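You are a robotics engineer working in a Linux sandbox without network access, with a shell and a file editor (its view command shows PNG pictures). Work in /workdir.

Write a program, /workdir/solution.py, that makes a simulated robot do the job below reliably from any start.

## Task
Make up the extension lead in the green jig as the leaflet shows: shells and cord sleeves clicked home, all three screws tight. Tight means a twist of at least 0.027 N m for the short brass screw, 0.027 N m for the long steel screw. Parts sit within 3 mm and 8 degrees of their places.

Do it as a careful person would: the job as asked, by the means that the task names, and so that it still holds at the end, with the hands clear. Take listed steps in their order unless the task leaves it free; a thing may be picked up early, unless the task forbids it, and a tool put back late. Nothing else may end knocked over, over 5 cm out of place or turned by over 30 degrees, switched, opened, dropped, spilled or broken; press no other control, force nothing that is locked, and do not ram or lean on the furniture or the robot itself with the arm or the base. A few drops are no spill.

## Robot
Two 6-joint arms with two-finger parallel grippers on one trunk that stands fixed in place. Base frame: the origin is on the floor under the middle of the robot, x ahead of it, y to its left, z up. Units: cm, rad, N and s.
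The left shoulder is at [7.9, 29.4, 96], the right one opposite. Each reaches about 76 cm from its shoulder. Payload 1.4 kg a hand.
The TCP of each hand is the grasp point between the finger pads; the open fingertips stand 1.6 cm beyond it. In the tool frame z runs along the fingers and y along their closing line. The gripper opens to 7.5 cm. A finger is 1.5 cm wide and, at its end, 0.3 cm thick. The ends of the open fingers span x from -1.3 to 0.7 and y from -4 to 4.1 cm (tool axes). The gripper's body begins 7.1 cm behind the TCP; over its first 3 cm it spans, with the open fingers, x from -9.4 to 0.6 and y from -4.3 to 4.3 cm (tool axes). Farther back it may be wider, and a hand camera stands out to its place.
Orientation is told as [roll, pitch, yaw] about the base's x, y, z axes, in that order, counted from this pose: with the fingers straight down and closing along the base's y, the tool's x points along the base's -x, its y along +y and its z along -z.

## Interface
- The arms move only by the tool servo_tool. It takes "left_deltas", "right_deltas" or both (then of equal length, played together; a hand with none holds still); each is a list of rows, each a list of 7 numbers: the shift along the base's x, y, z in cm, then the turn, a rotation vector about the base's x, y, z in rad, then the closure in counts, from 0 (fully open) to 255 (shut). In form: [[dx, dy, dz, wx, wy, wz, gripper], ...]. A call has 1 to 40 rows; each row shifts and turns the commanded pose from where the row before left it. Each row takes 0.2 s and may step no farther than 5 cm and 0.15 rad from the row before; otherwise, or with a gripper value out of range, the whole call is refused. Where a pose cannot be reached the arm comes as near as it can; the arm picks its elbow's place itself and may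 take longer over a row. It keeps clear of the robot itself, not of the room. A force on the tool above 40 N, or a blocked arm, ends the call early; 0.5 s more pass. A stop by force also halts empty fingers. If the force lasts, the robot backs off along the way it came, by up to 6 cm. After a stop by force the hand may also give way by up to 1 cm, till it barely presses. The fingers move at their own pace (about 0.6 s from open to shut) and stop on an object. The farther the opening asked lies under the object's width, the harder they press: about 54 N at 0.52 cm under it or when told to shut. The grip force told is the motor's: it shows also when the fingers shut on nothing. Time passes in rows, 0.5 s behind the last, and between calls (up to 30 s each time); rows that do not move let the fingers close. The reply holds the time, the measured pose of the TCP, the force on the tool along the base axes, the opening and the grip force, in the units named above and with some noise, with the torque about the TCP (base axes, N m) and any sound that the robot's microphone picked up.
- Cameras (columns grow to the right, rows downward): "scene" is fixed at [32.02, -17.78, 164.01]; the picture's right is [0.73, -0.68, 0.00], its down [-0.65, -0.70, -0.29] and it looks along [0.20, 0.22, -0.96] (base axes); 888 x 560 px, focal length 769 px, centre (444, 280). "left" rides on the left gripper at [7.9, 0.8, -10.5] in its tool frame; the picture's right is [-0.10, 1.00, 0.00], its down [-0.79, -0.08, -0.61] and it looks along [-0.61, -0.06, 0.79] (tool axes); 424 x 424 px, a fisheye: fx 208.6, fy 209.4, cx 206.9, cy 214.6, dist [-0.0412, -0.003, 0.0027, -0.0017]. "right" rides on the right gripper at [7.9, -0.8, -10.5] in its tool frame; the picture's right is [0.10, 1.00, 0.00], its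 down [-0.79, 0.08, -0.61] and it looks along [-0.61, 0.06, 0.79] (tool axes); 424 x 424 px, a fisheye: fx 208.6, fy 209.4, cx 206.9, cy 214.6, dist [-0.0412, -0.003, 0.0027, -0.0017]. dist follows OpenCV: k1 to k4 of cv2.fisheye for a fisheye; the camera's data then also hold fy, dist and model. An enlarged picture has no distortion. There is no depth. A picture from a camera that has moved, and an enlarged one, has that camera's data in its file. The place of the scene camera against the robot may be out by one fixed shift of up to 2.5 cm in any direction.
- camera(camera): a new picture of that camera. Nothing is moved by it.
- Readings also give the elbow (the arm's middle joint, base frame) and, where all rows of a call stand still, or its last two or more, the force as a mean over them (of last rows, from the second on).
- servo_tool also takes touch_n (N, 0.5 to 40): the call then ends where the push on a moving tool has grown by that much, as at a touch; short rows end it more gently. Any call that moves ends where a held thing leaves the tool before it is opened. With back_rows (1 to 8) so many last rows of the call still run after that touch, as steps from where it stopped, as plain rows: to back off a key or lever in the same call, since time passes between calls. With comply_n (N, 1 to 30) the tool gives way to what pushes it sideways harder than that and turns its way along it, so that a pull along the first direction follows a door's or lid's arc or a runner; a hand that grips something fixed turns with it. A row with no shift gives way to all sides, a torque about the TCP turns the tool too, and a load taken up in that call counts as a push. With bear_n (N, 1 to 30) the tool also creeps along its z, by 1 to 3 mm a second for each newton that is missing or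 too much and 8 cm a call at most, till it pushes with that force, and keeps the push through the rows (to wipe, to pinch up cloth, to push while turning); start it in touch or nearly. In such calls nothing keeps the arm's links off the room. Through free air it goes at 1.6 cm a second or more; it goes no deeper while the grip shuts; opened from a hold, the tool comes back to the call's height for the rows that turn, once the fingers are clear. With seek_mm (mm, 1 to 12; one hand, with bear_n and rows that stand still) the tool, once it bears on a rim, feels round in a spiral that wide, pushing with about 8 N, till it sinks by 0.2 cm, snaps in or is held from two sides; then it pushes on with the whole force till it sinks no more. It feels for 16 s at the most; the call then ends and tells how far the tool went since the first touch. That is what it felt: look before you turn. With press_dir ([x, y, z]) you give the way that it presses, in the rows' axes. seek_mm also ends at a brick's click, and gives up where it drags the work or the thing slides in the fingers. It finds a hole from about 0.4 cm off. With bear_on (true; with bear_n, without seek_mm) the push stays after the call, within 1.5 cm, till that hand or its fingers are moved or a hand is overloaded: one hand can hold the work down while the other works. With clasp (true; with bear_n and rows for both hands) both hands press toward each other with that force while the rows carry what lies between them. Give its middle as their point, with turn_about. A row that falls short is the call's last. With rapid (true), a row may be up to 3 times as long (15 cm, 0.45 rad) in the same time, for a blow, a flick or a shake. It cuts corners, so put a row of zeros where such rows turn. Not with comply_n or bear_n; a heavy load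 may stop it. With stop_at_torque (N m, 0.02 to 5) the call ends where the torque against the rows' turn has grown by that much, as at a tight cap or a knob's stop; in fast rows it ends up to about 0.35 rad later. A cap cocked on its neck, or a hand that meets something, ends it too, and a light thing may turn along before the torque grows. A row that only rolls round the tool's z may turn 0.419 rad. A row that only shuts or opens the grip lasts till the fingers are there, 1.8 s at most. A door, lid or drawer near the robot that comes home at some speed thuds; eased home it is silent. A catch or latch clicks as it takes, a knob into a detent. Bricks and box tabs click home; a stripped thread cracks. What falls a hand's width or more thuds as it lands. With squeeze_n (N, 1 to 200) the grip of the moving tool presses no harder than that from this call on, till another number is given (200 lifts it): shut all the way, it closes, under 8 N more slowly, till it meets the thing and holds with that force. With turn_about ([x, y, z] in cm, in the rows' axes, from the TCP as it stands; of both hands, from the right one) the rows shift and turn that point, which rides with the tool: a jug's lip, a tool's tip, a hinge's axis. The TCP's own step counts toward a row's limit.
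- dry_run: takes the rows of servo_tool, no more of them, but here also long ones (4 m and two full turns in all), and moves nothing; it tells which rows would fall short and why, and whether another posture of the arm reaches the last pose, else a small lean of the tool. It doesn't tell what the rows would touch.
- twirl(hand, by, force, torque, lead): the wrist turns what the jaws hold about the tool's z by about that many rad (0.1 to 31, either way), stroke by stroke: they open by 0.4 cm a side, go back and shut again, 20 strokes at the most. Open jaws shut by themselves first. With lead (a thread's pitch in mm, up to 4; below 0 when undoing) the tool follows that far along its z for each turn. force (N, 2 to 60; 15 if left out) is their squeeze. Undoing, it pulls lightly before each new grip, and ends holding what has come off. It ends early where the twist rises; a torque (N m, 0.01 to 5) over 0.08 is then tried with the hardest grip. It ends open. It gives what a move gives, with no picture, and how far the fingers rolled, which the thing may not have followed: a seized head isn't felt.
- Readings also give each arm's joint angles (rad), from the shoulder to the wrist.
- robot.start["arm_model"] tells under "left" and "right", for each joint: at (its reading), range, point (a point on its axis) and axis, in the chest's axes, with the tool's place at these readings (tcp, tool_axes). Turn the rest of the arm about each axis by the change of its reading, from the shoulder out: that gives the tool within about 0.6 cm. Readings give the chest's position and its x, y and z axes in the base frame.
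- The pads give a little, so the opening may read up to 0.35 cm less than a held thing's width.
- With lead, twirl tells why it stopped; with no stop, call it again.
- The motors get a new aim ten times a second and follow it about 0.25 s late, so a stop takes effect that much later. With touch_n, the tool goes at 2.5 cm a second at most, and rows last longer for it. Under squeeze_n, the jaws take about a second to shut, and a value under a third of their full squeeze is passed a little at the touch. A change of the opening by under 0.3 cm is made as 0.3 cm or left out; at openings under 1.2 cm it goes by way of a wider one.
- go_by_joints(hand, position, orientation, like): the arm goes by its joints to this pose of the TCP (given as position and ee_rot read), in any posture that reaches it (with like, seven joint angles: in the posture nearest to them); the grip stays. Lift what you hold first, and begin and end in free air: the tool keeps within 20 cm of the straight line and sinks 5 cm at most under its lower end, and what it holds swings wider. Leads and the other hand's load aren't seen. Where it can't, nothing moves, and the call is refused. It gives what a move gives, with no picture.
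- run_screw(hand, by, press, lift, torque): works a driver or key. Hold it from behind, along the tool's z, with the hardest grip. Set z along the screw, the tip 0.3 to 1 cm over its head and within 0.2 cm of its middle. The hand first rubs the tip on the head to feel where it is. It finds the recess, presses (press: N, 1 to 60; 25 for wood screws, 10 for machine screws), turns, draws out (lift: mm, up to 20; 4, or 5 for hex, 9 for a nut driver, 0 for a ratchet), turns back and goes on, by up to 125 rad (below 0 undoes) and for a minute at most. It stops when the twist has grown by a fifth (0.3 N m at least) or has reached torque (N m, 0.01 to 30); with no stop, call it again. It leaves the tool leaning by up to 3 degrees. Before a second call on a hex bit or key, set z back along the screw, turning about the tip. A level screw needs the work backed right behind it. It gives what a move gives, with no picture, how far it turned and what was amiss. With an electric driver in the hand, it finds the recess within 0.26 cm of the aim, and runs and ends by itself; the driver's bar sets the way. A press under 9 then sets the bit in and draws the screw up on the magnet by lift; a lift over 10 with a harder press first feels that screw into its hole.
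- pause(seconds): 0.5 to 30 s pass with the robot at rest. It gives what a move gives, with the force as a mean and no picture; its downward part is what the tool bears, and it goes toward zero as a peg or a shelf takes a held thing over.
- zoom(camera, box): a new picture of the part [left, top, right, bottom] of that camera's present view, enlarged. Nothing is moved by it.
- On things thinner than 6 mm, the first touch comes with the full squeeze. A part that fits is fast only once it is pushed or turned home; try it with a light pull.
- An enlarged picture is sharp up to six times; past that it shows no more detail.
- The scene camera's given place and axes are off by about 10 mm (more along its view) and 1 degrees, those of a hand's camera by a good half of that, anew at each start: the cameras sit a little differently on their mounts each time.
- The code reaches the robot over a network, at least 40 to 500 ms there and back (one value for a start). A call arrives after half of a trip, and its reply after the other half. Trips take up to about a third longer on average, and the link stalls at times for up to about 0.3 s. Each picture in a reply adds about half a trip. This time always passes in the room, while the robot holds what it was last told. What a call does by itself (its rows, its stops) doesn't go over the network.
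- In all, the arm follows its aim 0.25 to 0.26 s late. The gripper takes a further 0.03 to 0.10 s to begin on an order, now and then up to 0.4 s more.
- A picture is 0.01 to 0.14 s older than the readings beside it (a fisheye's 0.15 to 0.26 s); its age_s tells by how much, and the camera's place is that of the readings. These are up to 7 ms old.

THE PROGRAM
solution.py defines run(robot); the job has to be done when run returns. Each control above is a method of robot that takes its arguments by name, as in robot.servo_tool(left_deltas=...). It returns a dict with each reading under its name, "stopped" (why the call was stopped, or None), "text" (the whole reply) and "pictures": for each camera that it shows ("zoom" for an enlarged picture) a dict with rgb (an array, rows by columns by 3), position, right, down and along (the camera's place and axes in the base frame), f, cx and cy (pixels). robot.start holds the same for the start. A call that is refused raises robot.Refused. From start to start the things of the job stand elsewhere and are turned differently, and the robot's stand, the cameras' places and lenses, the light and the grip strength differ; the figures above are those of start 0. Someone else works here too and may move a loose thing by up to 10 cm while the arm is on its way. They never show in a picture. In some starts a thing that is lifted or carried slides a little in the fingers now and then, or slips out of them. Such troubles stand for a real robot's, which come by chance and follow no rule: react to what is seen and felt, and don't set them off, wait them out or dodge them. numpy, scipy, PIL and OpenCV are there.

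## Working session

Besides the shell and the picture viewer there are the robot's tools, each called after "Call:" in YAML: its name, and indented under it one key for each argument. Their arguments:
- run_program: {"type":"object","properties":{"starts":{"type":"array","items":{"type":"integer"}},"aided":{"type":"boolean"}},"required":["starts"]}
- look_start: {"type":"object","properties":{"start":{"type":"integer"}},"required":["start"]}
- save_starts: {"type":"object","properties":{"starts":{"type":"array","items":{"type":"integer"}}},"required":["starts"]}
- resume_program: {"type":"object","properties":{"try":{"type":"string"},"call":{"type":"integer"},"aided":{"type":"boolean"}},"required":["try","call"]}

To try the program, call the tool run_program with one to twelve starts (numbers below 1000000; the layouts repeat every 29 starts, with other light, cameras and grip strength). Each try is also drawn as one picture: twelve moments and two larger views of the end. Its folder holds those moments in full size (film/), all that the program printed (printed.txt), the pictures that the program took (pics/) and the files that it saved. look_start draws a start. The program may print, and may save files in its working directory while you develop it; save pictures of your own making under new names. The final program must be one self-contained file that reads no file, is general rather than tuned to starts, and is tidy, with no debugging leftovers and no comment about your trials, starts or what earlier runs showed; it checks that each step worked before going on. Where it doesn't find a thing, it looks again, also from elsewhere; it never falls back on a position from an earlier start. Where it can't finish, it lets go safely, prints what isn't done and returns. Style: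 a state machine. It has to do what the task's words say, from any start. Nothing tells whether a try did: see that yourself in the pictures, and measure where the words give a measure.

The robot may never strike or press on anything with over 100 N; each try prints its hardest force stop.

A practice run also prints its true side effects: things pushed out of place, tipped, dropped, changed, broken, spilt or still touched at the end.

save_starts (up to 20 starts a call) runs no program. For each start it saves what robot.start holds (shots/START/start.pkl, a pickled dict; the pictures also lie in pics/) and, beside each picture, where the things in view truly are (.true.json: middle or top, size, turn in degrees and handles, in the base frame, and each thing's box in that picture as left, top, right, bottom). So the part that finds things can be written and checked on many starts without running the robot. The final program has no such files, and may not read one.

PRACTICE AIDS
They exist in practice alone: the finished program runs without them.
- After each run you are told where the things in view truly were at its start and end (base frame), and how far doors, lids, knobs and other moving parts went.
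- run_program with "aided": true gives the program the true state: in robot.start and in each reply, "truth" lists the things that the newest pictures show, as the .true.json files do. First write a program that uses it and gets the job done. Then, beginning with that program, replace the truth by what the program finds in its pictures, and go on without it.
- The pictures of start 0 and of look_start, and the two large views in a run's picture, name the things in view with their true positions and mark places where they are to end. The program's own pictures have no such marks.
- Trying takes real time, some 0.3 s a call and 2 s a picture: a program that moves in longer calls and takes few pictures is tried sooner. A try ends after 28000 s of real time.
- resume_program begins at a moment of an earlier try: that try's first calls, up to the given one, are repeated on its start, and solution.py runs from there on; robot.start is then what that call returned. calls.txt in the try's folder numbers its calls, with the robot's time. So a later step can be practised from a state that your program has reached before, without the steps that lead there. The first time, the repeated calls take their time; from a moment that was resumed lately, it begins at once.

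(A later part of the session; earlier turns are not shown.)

View /workdir/pics/a.png

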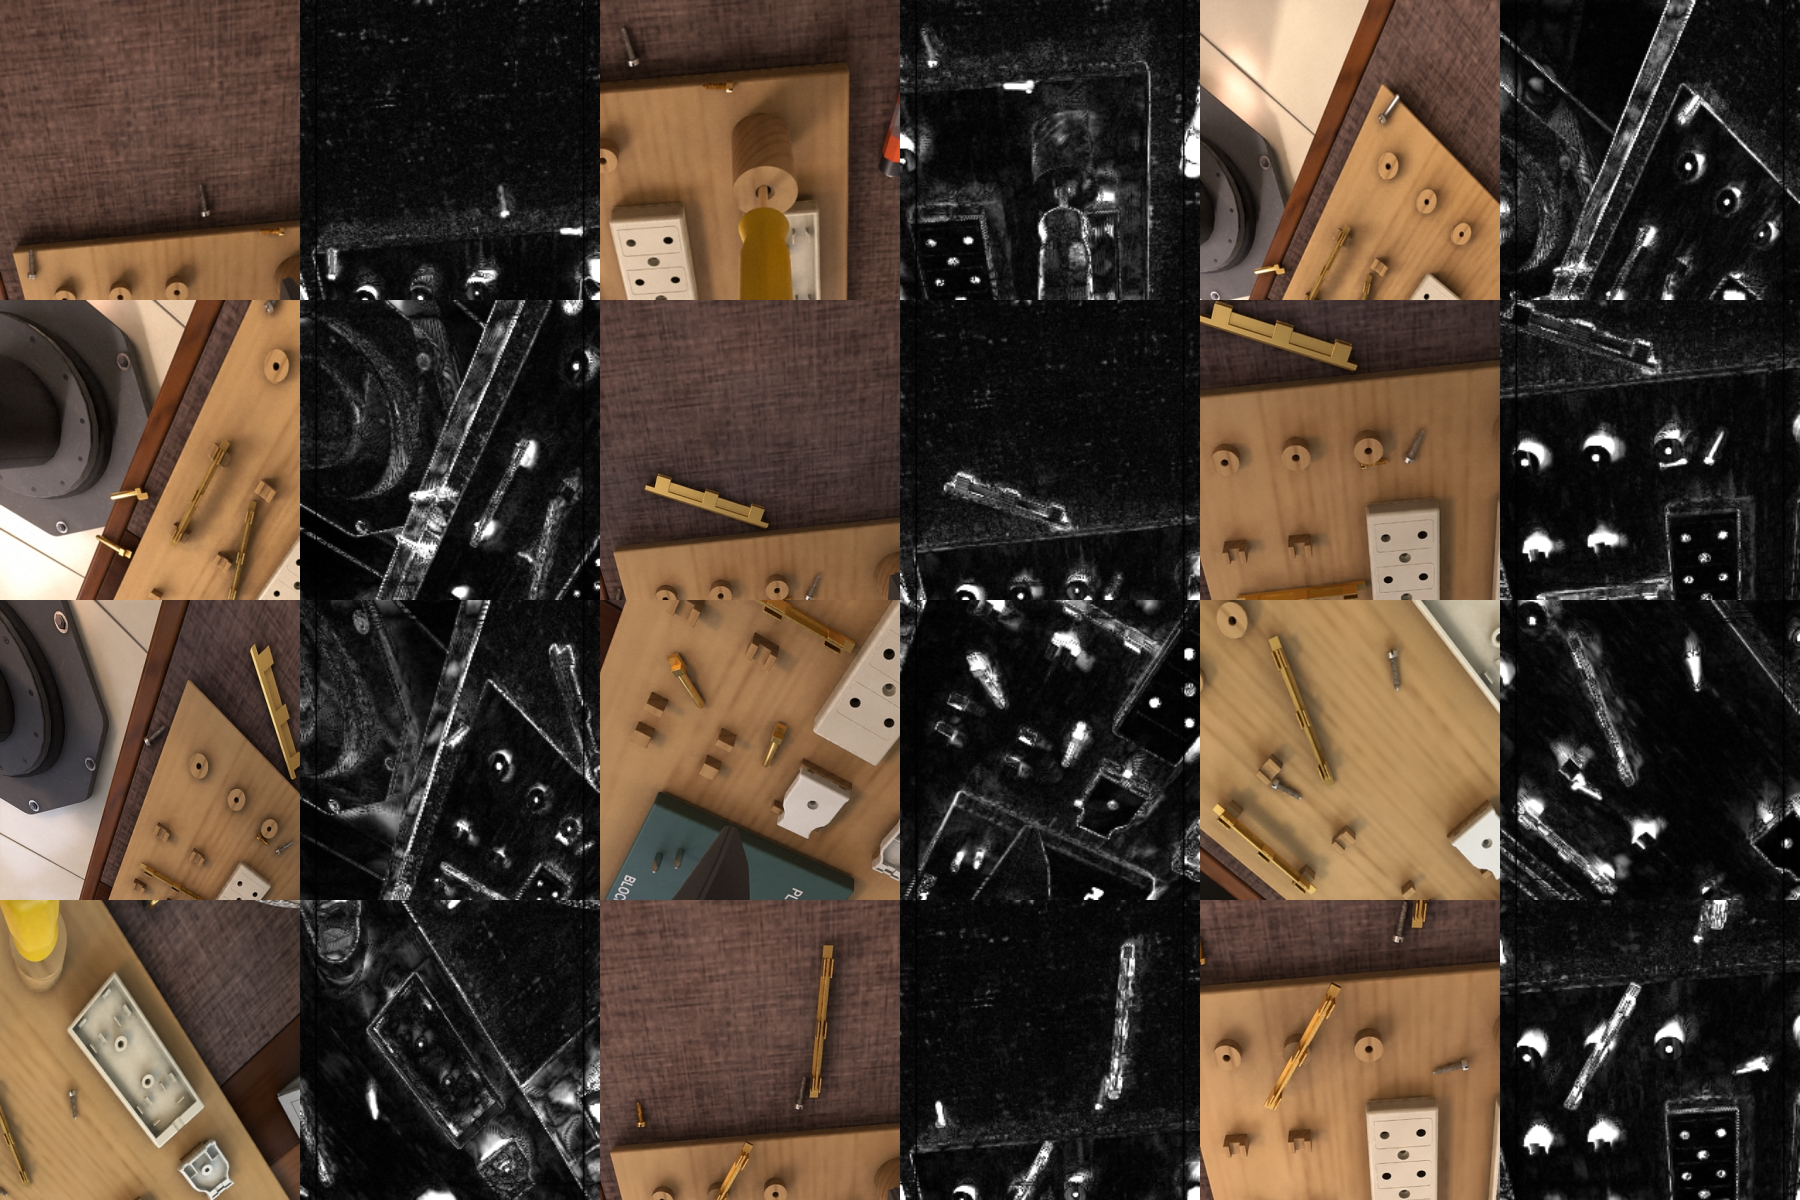

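```bash
cd /workdir; ls; ls src runs | head -100; wc -l src/*.py
```

```text
__pycache__
a2.py
a3.py
an.py
cal1.py
cal2.py
cal3.py
cams1.pkl
cams2.pkl
cams3.pkl
dbg.py
dev.py
exp.py
finger.pkl
finger2.pkl
fit5.pkl
hm.py
last.sh
mont.py
objs.pkl
olddbg.py
oldfit.py
pfit.py
pics
plot.py
pm.py
reg1.py
reg2.py
reg3.py
reg4.py
reg5.py
replay.py
runs
runs_off
shots
show.py
solution.py
src
start0
study.py
t1.py
t2.py
t3.py
t4.py
v1.py
v2.py
v3.py
v4.py
v5.py
v6.py
runs:
002_start0
003_start3
004_start0
006_start3
007_start1
008_start1
009_start1
009_start13
009_start18
009_start4
009_start8
010_start4
011_start4
012_start4
013_start15
013_start3
014_start15
015_start15
016_start0
016_start15
016_start3
017_start0
017_start3
018_start0
019_start0
020_start0
021_start0
022_start0
023_start0
024_start0
025_start0
026_start0
027_start0
028_start2
028_start5
029_start0
029_start1
029_start10
029_start11
029_start12
029_start13
029_start3
029_start4
029_start6
029_start7
029_start8
029_start9

src:
__pycache__
arm.py
cell.py
detect.py
fit.py
grips.py
hand.py
handling.py
kin.py
parts.py
plan.py
search.py
  227 src/arm.py
  308 src/cell.py
   91 src/detect.py
  402 src/fit.py
   77 src/grips.py
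   39 src/hand.py
  170 src/handling.py
  134 src/kin.py
  145 src/parts.py
  119 src/plan.py
   68 src/search.py
 1780 total
```

```bash
cd /workdir/src; cat kin.py fit.py
```

```text
from itertools import islice, product

import numpy as np
from scipy.spatial.transform import Rotation

# ---------------------------------------------------------------- rigid motions


def rot(v):
    """Rotation matrix of a rotation vector."""
    x, y, z = float(v[0]), float(v[1]), float(v[2])
    a = (x * x + y * y + z * z) ** 0.5
    if a < 1e-12:
        return np.eye(3)
    K = np.array([[0, -z, y], [z, 0, -x], [-y, x, 0]]) / a
    return np.eye(3) + np.sin(a) * K + (1 - np.cos(a)) * K @ K


def rotvec(R):
    return Rotation.from_matrix(R).as_rotvec()


def rx(a):
    return rot((a, 0, 0))


def ry(a):
    return rot((0, a, 0))


def rz(a):
    return rot((0, 0, a))


def pose(R=None, p=(0, 0, 0)):
    T = np.eye(4)
    if R is not None:
        T[:3, :3] = R
    T[:3, 3] = p
    return T


def shift(x, y, z):
    return pose(None, (x, y, z))


def inv(T):
    return pose(T[:3, :3].T, -T[:3, :3].T @ T[:3, 3])


def apply(T, points):
    return np.asarray(points, float) @ T[:3, :3].T + T[:3, 3]


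def unit(v):
    v = np.asarray(v, float)
    return v / np.linalg.norm(v, axis=-1, keepdims=True)


def wrap(a, period=2 * np.pi):
    return (a + period / 2) % period - period / 2


# ---------------------------------------------------------------- arm geometry

DOWN = np.diag([-1.0, 1.0, -1.0])
SIDES = {"left": 1.0, "right": -1.0}
UPPER, FORE, FORE_BEND = 26.4, np.hypot(24.5, 6.0), np.arctan2(6.0, 24.5)
WRIST, HAND, TCP_OFFSET = 7.4, 16.635, 4.4
Q_LOW = np.array([-2.5, -1.5, 0.27, -1.536, -1.536, -2.059])
Q_HIGH = np.array([2.5, 2.05, 3.05, 1.536, 1.536, 2.059])


def chain(side, q):
    """TCP pose, and the points and axes of the six joints."""
    base = np.array([6.0, 30.0 * SIDES[side], 96.0])
    R1 = rz(q[0])
    p2 = base + R1[:, 0] * 2.0
    p3 = p2 + R1 @ ry(q[1])[:, 2] * UPPER
    p4 = p3 + R1 @ ry(q[1] + q[2] - FORE_BEND)[:, 2] * FORE
    R4 = R1 @ ry(q[1] + q[2] + q[3] - np.pi)
    p5 = p4 - R4[:, 2] * WRIST
    R5 = R4 @ rx(q[4])
    R6 = R5 @ rz(q[5])
    tcp = p5 - R6[:, 2] * HAND - R6[:, 0] * TCP_OFFSET
    points = np.array([base, p2, p3, p4, p5, p5])
    axes = np.array([[0, 0, 1.0], R1[:, 1], R1[:, 1], R1[:, 1], R4[:, 0], R5[:, 2]])
    return pose(R6 @ DOWN, tcp), points, axes


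def forward(side, q):
    return chain(side, q)[0]


def jacobian(side, q, at=None):
    """Motion (cm, rad) of the point `at`, riding on the tool, for each joint."""
    T, points, axes = chain(side, q)
    at = T[:3, 3] if at is None else at
    return np.vstack([np.cross(axes, at - points).T, axes.T])


def inverse(side, T):
    """Joint angles for a TCP pose (elbow up), or None if it lies out of reach."""
    R6 = T[:3, :3] @ DOWN
    w = T[:3, 3] + R6[:, 2] * HAND + R6[:, 0] * TCP_OFFSET - (6.0, 30.0 * SIDES[side], 96.0)
    q1 = np.arctan2(w[1], w[0])
    M = rz(-q1) @ R6
    q5 = -np.arcsin(np.clip(M[1, 2], -1, 1))
    pitch = np.arctan2(M[0, 2], M[2, 2])
    q6 = np.arctan2(M[1, 0], M[1, 1])
    r = np.hypot(w[0], w[1]) - 2.0 + WRIST * np.sin(pitch)
    h = w[2] + WRIST * np.cos(pitch)
    c = (r * r + h * h - UPPER ** 2 - FORE ** 2) / (2 * UPPER * FORE)
    if abs(c) > 1:
        return None
    bend = np.arccos(c)
    q2 = np.arctan2(r, h) - np.arctan2(FORE * np.sin(bend), UPPER + FORE * c)
    q3 = bend + FORE_BEND
    return np.array([q1, q2, q3, wrap(pitch + np.pi - q2 - q3), q5, q6])


def slack(q):
    """Distance (rad) of a posture from the nearest joint limit."""
    return -9.0 if q is None else float(min((q - Q_LOW).min(), (Q_HIGH - q).min()))


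def read_joints(side, reply):
    a, s = reply[side + "_joint angles"], -SIDES[side]
    return np.array([s * a[0], a[1], a[3], a[4], -s * (a[5] - np.pi / 2), -s * a[6]])


def read_pose(side, reply):
    roll, pitch, yaw = reply[side + "_ee_rot"]
    return pose(rz(yaw) @ ry(pitch) @ rx(roll) @ DOWN, reply[side + "_position"])
import cv2
import numpy as np
from scipy.spatial import ConvexHull
from kin import *

# ---------------------------------------------------------------- solids


def box(x0, x1, y0, y1, z0, z1):
    return np.array([(x, y, z) for x in (x0, x1) for y in (y0, y1) for z in (z0, z1)], float)


def prism(outline, z0, z1):
    return np.array([(x, y, z) for x, y in outline for z in (z0, z1)], float)


def lathe(profile, x=0.0, y=0.0, sides=20):
    """Corners of a convex body turned about z; the profile lists (z, radius)."""
    a = (np.arange(sides) + 0.5) * 2 * np.pi / sides
    return np.vstack([np.c_[x + r * np.cos(a), y + r * np.sin(a), np.full(sides, z)] for z, r in profile])


def ring(x, y, z, r, sides=20):
    """A closed line on an upward face: the rim of a hole."""
    points = lathe([(z, r)], x, y, sides)
    return np.vstack([points, points[:1]])


def along_line(a, b, step):
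    n = max(1, int(round(np.linalg.norm(b - a) / step)))
    return a + ((np.arange(n) + 0.5) / n)[:, None] * (b - a)


class Solid:
    """A union of convex pieces, with points along the edges that a camera can see."""

    def __init__(self, pieces, step=0.1, lines=(), plain=()):
        planes, self.first, samples, owner, coarse = [], [], [], [], []
        self.step = step
        for index, corners in enumerate(list(pieces) + list(plain)):
            hull = ConvexHull(corners)
            faces = np.unique(np.round(hull.equations, 5) + 0.0, axis=0)
            self.first.append(sum(map(len, planes)))
            planes.append(faces)
            if index < len(pieces):
                samples.append(np.vstack(self._edges(hull, step)))
                owner += [index] * len(samples[-1])
            else:
                coarse.append(np.vstack(self._edges(hull, 1.2))[:, :3])
        self.planes = np.vstack(planes)
        self.pieces = list(pieces) + list(plain)
        self.corners = np.vstack(self.pieces)
        self.low, self.high = self.corners.min(0), self.corners.max(0)
        self.middle, self.radius = (self.low + self.high) / 2, np.linalg.norm(self.high - self.low) / 2
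        rows = np.vstack(samples) if samples else np.zeros((0, 13))
        if len(rows):
            p, n1, n2 = rows[:, :3], rows[:, 6:9], rows[:, 9:12]
            cosine = (n1 * n2).sum(1, keepdims=True)
            joined = np.zeros(len(rows), bool)
            for a, b in ((n1, n2), (n2, n1)):
                d = self.piece_distances(p + 0.012 * unit(b - cosine * a) - 0.004 * a)
                d[np.arange(len(rows)), owner] = 1.0
                joined |= d.min(1) < 0
            rows = rows[~joined]
        up = np.array([0, 0, 1.0])
        for line in lines:
            for a, b in zip(line[:-1], line[1:]):
                points = along_line(a, b, step)
                rest = np.r_[unit(b - a), up, up, np.linalg.norm(b - a) / len(points) / step]
                rows = np.vstack([rows, np.c_[points, np.tile(rest, (len(points), 1))]])
        self.points, self.tangents, self.n1, self.n2 = (rows[:, k:k + 3] for k in (0, 3, 6, 9))
        self.weights = np.minimum(rows[:, 12], 1.0)
        outline = np.vstack([self.corners, self.points] + coarse)
        self.outline = outline[np.unique(np.round(outline / 0.14), axis=0, return_index=True)[1]]
        cosine = (self.n1 * self.n2).sum(1)
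        self.sharp = (cosine < 0.7) | (cosine > 0.99999)

    @staticmethod
    def _edges(hull, step):
        rows, normals = [], hull.equations[:, :3]
        for i, (face, near) in enumerate(zip(hull.simplices, hull.neighbors)):
            for k, j in enumerate(near):
                if j > i and normals[i] @ normals[j] < 0.9995:
                    a, b = hull.points[np.delete(face, k)]
                    points = along_line(a, b, step)
                    rest = np.r_[unit(b - a), normals[i], normals[j], np.linalg.norm(b - a) / len(points) / step]
                    rows.append(np.c_[points, np.tile(rest, (len(points), 1))])
        return rows

    def piece_distances(self, points):
        return np.maximum.reduceat(points @ self.planes[:, :3].T + self.planes[:, 3], self.first, axis=1)

    def distance(self, points):
        """A lower bound of each point's distance from the solid; below 0 inside it."""
        return self.piece_distances(points).min(1)

    def nearest(self, points, reach):
        """The least distance of any of the points from the solid, if it is under the reach."""
        points = points[((points > self.low - reach) & (points < self.high + reach)).all(1)]
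        return min(reach, self.distance(points).min()) if len(points) else reach

    def hides(self, eye, points, grow=-0.012):
        """Which of the points lie behind the solid, seen from the eye."""
        hidden = np.zeros(len(points), bool)
        ray = points - eye
        with np.errstate(divide="ignore", invalid="ignore"):
            t0, t1 = (self.low - 2 * abs(grow) - eye) / ray, (self.high + 2 * abs(grow) - eye) / ray
        near = np.flatnonzero(np.maximum(np.fmin(t0, t1).max(1), 0) < np.minimum(np.fmax(t0, t1).min(1), 1))
        if len(near):
            start = (self.planes[:, :3] @ eye + self.planes[:, 3] - grow).astype(np.float32)
            rate = (ray[near] @ self.planes[:, :3].T).astype(np.float32)
            rate[rate == 0] = 1e-9
            t = -start / rate
            enter = np.maximum.reduceat(np.where(rate < 0, t, 0), self.first, axis=1)
            leave = np.minimum.reduceat(np.where(rate > 0, t, 1), self.first, axis=1)
            hidden[near] = (enter < leave).any(1)
        return hidden

    def facing(self, eye):
        """Indices of the edge points that would show from the eye if nothing stood before them."""
        ray = eye - self.points
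        f1, f2 = (ray * self.n1).sum(1) > 0, (ray * self.n2).sum(1) > 0
        return np.flatnonzero((f1 != f2) | (self.sharp & f1 & f2))


# ---------------------------------------------------------------- bodies and pictures


def motion(u):
    return pose(rot(u[3:]), u[:3])


def twist(T):
    return np.r_[T[:3, 3], rotvec(T[:3, :3])]


def adjoint(T):
    """Takes a small motion told in the frame T to the same motion told in T's parent."""
    R, (x, y, z) = T[:3, :3], T[:3, 3]
    return np.block([[R, np.array([[0, -z, y], [z, 0, -x], [-y, x, 0]]) @ R], [np.zeros((3, 3)), R]])


class Body:
    """A rigid thing: its pose on a parent (or the board), and the doubt about it in its own axes."""

    def __init__(self, T, solid=None, parent=None):
        self.T, self.solid, self.parent = T, solid, parent
        self.cov = np.zeros((6, 6))

    @property
    def world(self):
        return self.T if self.parent is None else self.parent.world @ self.T

    def line(self):
        return [self] + ([] if self.parent is None else self.parent.line())

    def doubt(self, spread, frame=None, anew=False):
        """Widen the doubt by these spreads (cm, rad) along the axes of a frame on the board."""
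        A = np.diag(spread) if frame is None else adjoint(inv(self.world) @ frame) * spread
        self.cov = A @ A.T + (0 if anew else self.cov)
        return self

    @property
    def middle(self):
        return apply(self.world, self.solid.middle)

    def attach(self, parent):
        self.T = self.world if parent is None else inv(parent.world) @ self.world
        self.parent = parent


class Shot:
    """An undistorted picture, taken by a camera body (x right, y down, z ahead)."""

    def __init__(self, picture, camera):
        self.rgb, self.camera = picture["rgb"], camera
        self.f, self.c = picture["f"], np.array([picture["cx"], picture["cy"]]) - 0.5
        self.size = np.array(self.rgb.shape[1::-1])
        self.image = cv2.GaussianBlur(self.rgb.astype(np.float32), (0, 0), 0.7)

    def project(self, points):
        p = apply(inv(self.camera.world), points)
        return self.f * p[..., :2] / np.maximum(p[..., 2:], 1e-3) + self.c

    def rays(self, pixels):
        d = (np.asarray(pixels, float) - self.c) / self.f
        return np.concatenate([d, np.ones(d.shape[:-1] + (1,))], -1) @ self.camera.world[:3, :3].T

    def on_level(self, pixels, z):
        d, eye = self.rays(pixels), self.camera.world[:3, 3]
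        return eye + d * (z - eye[2]) / d[..., 2:]

    def inside(self, pixels, margin=0):
        return ((pixels >= margin) & (pixels <= self.size - 1 - margin)).all(-1)

    def sample(self, pixels, image=None):
        m = np.asarray(pixels, np.float32)
        image = self.image if image is None else image
        return cv2.remap(image, m[..., 0], m[..., 1], cv2.INTER_LINEAR, borderMode=cv2.BORDER_REPLICATE)

    def shows(self, points, screens, grow=-0.012):
        """Which of the points lie in the picture with none of the screens before them."""
        index = np.flatnonzero(self.inside(self.project(points), 3))
        for screen in screens:
            if len(index):
                back = inv(screen.world)
                index = index[~screen.solid.hides(apply(back, self.camera.world[:3, 3]), apply(back, points[index]), grow)]
        return np.isin(np.arange(len(points)), index)


def camera_pose(picture):
    u, _, v = np.linalg.svd(np.array([picture[k] for k in ("right", "down", "along")], float).T)
    return pose(u @ v, picture["position"])


# ---------------------------------------------------------------- fitting bodies to pictures

EDGE_CONTRAST = 5.0


class Edges:
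    """The edge points of a body that should show in a picture."""

    def __init__(self, shot, body, screens, limit=600):
        self.shot, self.body = shot, body
        solid, T = body.solid, body.world
        index = solid.facing(apply(inv(T), shot.camera.world[:3, 3]))
        index = index[shot.inside(shot.project(apply(T, solid.points[index])), 3)]
        if len(index) > 2 * limit:
            index = index[np.linspace(0, len(index) - 1, 2 * limit).astype(int)]
        others = [s for s in screens if s is not body and s.solid is not None]
        index = index[shot.shows(apply(T, solid.points[index]), [body] + others)]
        self.points = solid.points[index]
        world = apply(T, self.points)
        self.pixels = shot.project(world)
        t = shot.project(world + 0.01 * solid.tangents[index] @ T[:3, :3].T) - self.pixels
        length = np.linalg.norm(t, axis=1) + 1e-12
        self.normals = np.c_[-t[:, 1], t[:, 0]] / length[:, None]
        self.weights = solid.weights[index] * solid.step * length / 0.01

    def probe(self, reach):
        """Along each normal: the offsets of the picture's edges that cross it, and their strength."""
        s = np.arange(-reach - 2, reach + 3, dtype=float)
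        line = self.pixels[:, None] + s[None, :, None] * self.normals[:, None]
        side = np.c_[self.normals[:, 1], -self.normals[:, 0]][:, None]
        a, b, c = (self.shot.sample(line + k * side) for k in (-1.5, 0, 1.5))
        mean = (a + b + c) / 3
        g = np.linalg.norm(mean[:, 2:] - mean[:, :-2], axis=2) / 2
        along = np.linalg.norm(c - a, axis=2)[:, 2:-2] / 3
        left, mid, right = g[:, :-2], g[:, 1:-1], g[:, 2:]
        peak = (mid > left) & (mid >= right) & self.shot.inside(line[:, 2:-2], 1)
        self.offsets = s[2:-2] + np.where(peak, 0.5 * (left - right) / np.minimum(left - 2 * mid + right, -1e-6), 0)
        self.strength = peak * mid ** 2 / (mid ** 2 + EDGE_CONTRAST ** 2 + 4 * along ** 2)

    def misses(self, width):
        """How far each point lies from those edges now, and how hard each of them pulls."""
        moved = self.shot.project(apply(self.body.world, self.points)) - self.pixels
        miss = self.offsets - (moved * self.normals).sum(1)[:, None]
        return miss, self.strength * np.exp(-0.5 * (miss / width) ** 2)

    def rates(self, frame):
        """Pixels that each point moves along its normal for a small motion of it with the frame."""
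        camera, world = self.shot.camera.world, apply(self.body.world, self.points)
        p, n = apply(inv(camera), world), self.normals
        g = np.c_[n, -(n * p[:, :2]).sum(1) / p[:, 2]] * (self.shot.f / p[:, 2:]) @ camera[:3, :3].T
        return np.c_[g @ frame[:3, :3], np.cross(world - frame[:3, 3], g) @ frame[:3, :3]]


class Fit:
    """Moves the free bodies, each within its doubt, till the seen bodies' edges lie on the pictures'.

    A view is a picture, the bodies to be seen in it, and those that may stand before them.
    """

    def __init__(self, views, free):
        self.views, self.free = views, free
        self.start = [b.T for b in free]
        self.roots = []
        for body in free:
            values, vectors = np.linalg.eigh(body.cov)
            self.roots.append(vectors * np.sqrt(np.maximum(values, 0)))
        self.u = np.zeros(6 * len(free))
        self.tally = []

    def set(self, u):
        self.u = u
        for k, body in enumerate(self.free):
            body.T = self.start[k] @ motion(self.roots[k] @ u[6 * k:6 * k + 6])

    def edges(self, limit=600):
        every = (Edges(shot, body, screens, limit) for shot, seen, screens in self.views for body in seen)
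        return [e for e in every if e.weights.sum() > 12]

    def jacobian(self, e):
        J = np.zeros((len(e.points), len(self.u)))
        for k, body in enumerate(self.free):
            sign = (body in e.body.line()) - (body in e.shot.camera.line())
            if sign:
                J[:, 6 * k:6 * k + 6] = sign * e.rates(body.world) @ self.roots[k]
        return J

    def solve(self, widths=(5, 3, 1.8, 1.0), limit=600):
        self.H = np.eye(len(self.u))
        for width in widths:
            edges = self.edges(limit)
            for e in edges:
                e.probe(int(2.5 * width + 2))
            rates = [self.jacobian(e) for e in edges]
            for _ in range(5):
                self.H, b = np.eye(len(self.u)), -self.u
                for e, J in zip(edges, rates):
                    miss, pull = e.misses(width)
                    w = e.weights / (pull.sum(1) + 0.25) / (8 + e.weights.sum() / 80) / max(0.5 * width, 0.6) ** 2
                    self.H += J.T @ (J * (w * pull.sum(1))[:, None])
                    b = b + J.T @ (w * (pull * miss).sum(1))
                self.set(self.u + 1.3 * np.linalg.solve(self.H, b))
        self.tally = [(e.body, e.shot, e.weights @ e.misses(widths[-1])[1].max(1), e.weights.sum()) for e in edges]
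        return self

    def lengths(self, body=None, shot=None):
        """How much of the edges (pixels; of one body, in one picture, or all) was found, and how much should show."""
        rows = [row[2:] for row in self.tally if body in (None, row[0]) and shot in (None, row[1])]
        return np.sum(rows + [(0, 1e-9)], axis=0)

    def share(self, body=None, shot=None):
        return np.divide(*self.lengths(body, shot))

    def keep(self):
        """Narrow the doubts by what the pictures told."""
        C = np.linalg.inv(self.H)
        for k, body in enumerate(self.free):
            body.cov = self.roots[k] @ C[6 * k:6 * k + 6, 6 * k:6 * k + 6] @ self.roots[k].T
        return self

    def undo(self):
        self.set(np.zeros(len(self.u)))

    def first_view(self):
        """The first picture's edge points: pixels, normals, weights, and their rates for the free bodies."""
        edges = [e for e in self.edges(250) if e.shot is self.views[0][0]]
        if not edges:
            return None
        pixels, normals, weights = (np.concatenate([getattr(e, k) for e in edges]) for k in ("pixels", "normals", "weights"))
        return pixels, normals, weights / weights.sum(), np.vstack([self.jacobian(e) for e in edges])

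    def slides(self, maps, cell, steps):
        """Starts for the fit, with their scores, that slide the edges over the first picture onto like edges."""
        view = self.first_view()
        if view is None:
            return []
        pixels, normals, weights, J = view
        offsets = np.stack(np.meshgrid(steps, steps), -1)
        score = np.zeros(offsets.shape[:2], np.float32)
        bins = np.round(np.arctan2(normals[:, 1], normals[:, 0]) / np.pi * len(maps)).astype(int) % len(maps)
        for k, plane in enumerate(maps):
            if (bins == k).any():
                where = (pixels[bins == k][:, None] + offsets.reshape(1, -1, 2)).astype(np.float32)
                values = cv2.remap(plane, where[..., 0], where[..., 1], cv2.INTER_LINEAR, borderValue=float(plane.mean()))
                score += (weights[bins == k] @ values).reshape(score.shape)
        peaks = np.argwhere(score >= cv2.dilate(score, np.ones((5, 5), np.uint8)))
        H = np.eye(len(self.u)) + J.T @ (J * weights[:, None]) * 20 / cell ** 2
        return [(score[p], self.u + np.linalg.solve(H, J.T @ (weights * (normals @ offsets[p])) * 20 / cell ** 2))
                for p in sorted(map(tuple, peaks), key=lambda p: -score[p])[:3]]

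    def search(self, count=6):
        """Fit from the likeliest starts within the doubts, and go on from the best of them."""
        view, first = self.first_view(), self.u
        if view is None:
            return self.solve()
        _, normals, weights, J = view
        J, normals = J * np.sqrt(weights)[:, None], normals * np.sqrt(weights)[:, None]
        spread = np.linalg.norm(J, 2) * 1.4
        _, sizes, warps = np.linalg.svd(J - normals @ np.linalg.lstsq(normals, J, rcond=None)[0], full_matrices=False)
        cell = max(1.5, spread / 10, sizes[0] / 4)
        span = int(2.8 * spread / cell) + 3
        maps, steps = oriented_edges(self.views[0][0], cell), cell * np.arange(-span, span + 1)
        levels = [np.linspace(-1.8, 1.8, 2 * n + 1) if n else [0] for n in np.minimum(sizes[:3] / cell * 0.8 + 0.3, (3, 2, 1)).astype(int)]
        starts = []
        for level in product(*levels):
            if np.linalg.norm(level) < 2.3:
                self.set(first + np.array(level) @ warps[:3])
                starts += self.slides(maps, cell, steps)
        widths, tried = [w for w in (12, 8, 5) if w < 2.2 * cell] + [3, 2], []
        for u in [first] + [u for _, u in sorted(starts, key=lambda s: 0.001 * s[1] @ s[1] - s[0])[:count]]:
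            self.set(u)
            self.solve(widths, 200)
            tried.append((self.share() - 0.002 * self.u @ self.u, self.u))
        self.set(max(tried, key=lambda t: t[0])[1])
        return self.solve((2.5, 1.6, 1.0))


def oriented_edges(shot, blur, count=8):
    """For each of some directions: how much edge with that normal lies near each pixel."""
    gx, gy = (cv2.Sobel(shot.image, cv2.CV_32F, *d, ksize=3) / 8 for d in ((1, 0), (0, 1)))
    xx, xy, yy = (cv2.GaussianBlur((a * b).sum(2), (0, 0), 1.0) for a, b in ((gx, gx), (gx, gy), (gy, gy)))
    total = xx + yy + EDGE_CONTRAST ** 2
    maps = []
    for angle in np.arange(count) * 2 * np.pi / count:
        match = np.maximum((xx - yy) * np.cos(angle) + 2 * xy * np.sin(angle), 0) / total
        plane = cv2.GaussianBlur((match ** 2).astype(np.float32), (0, 0), blur)
        maps.append(np.sqrt(plane))
    return maps
```

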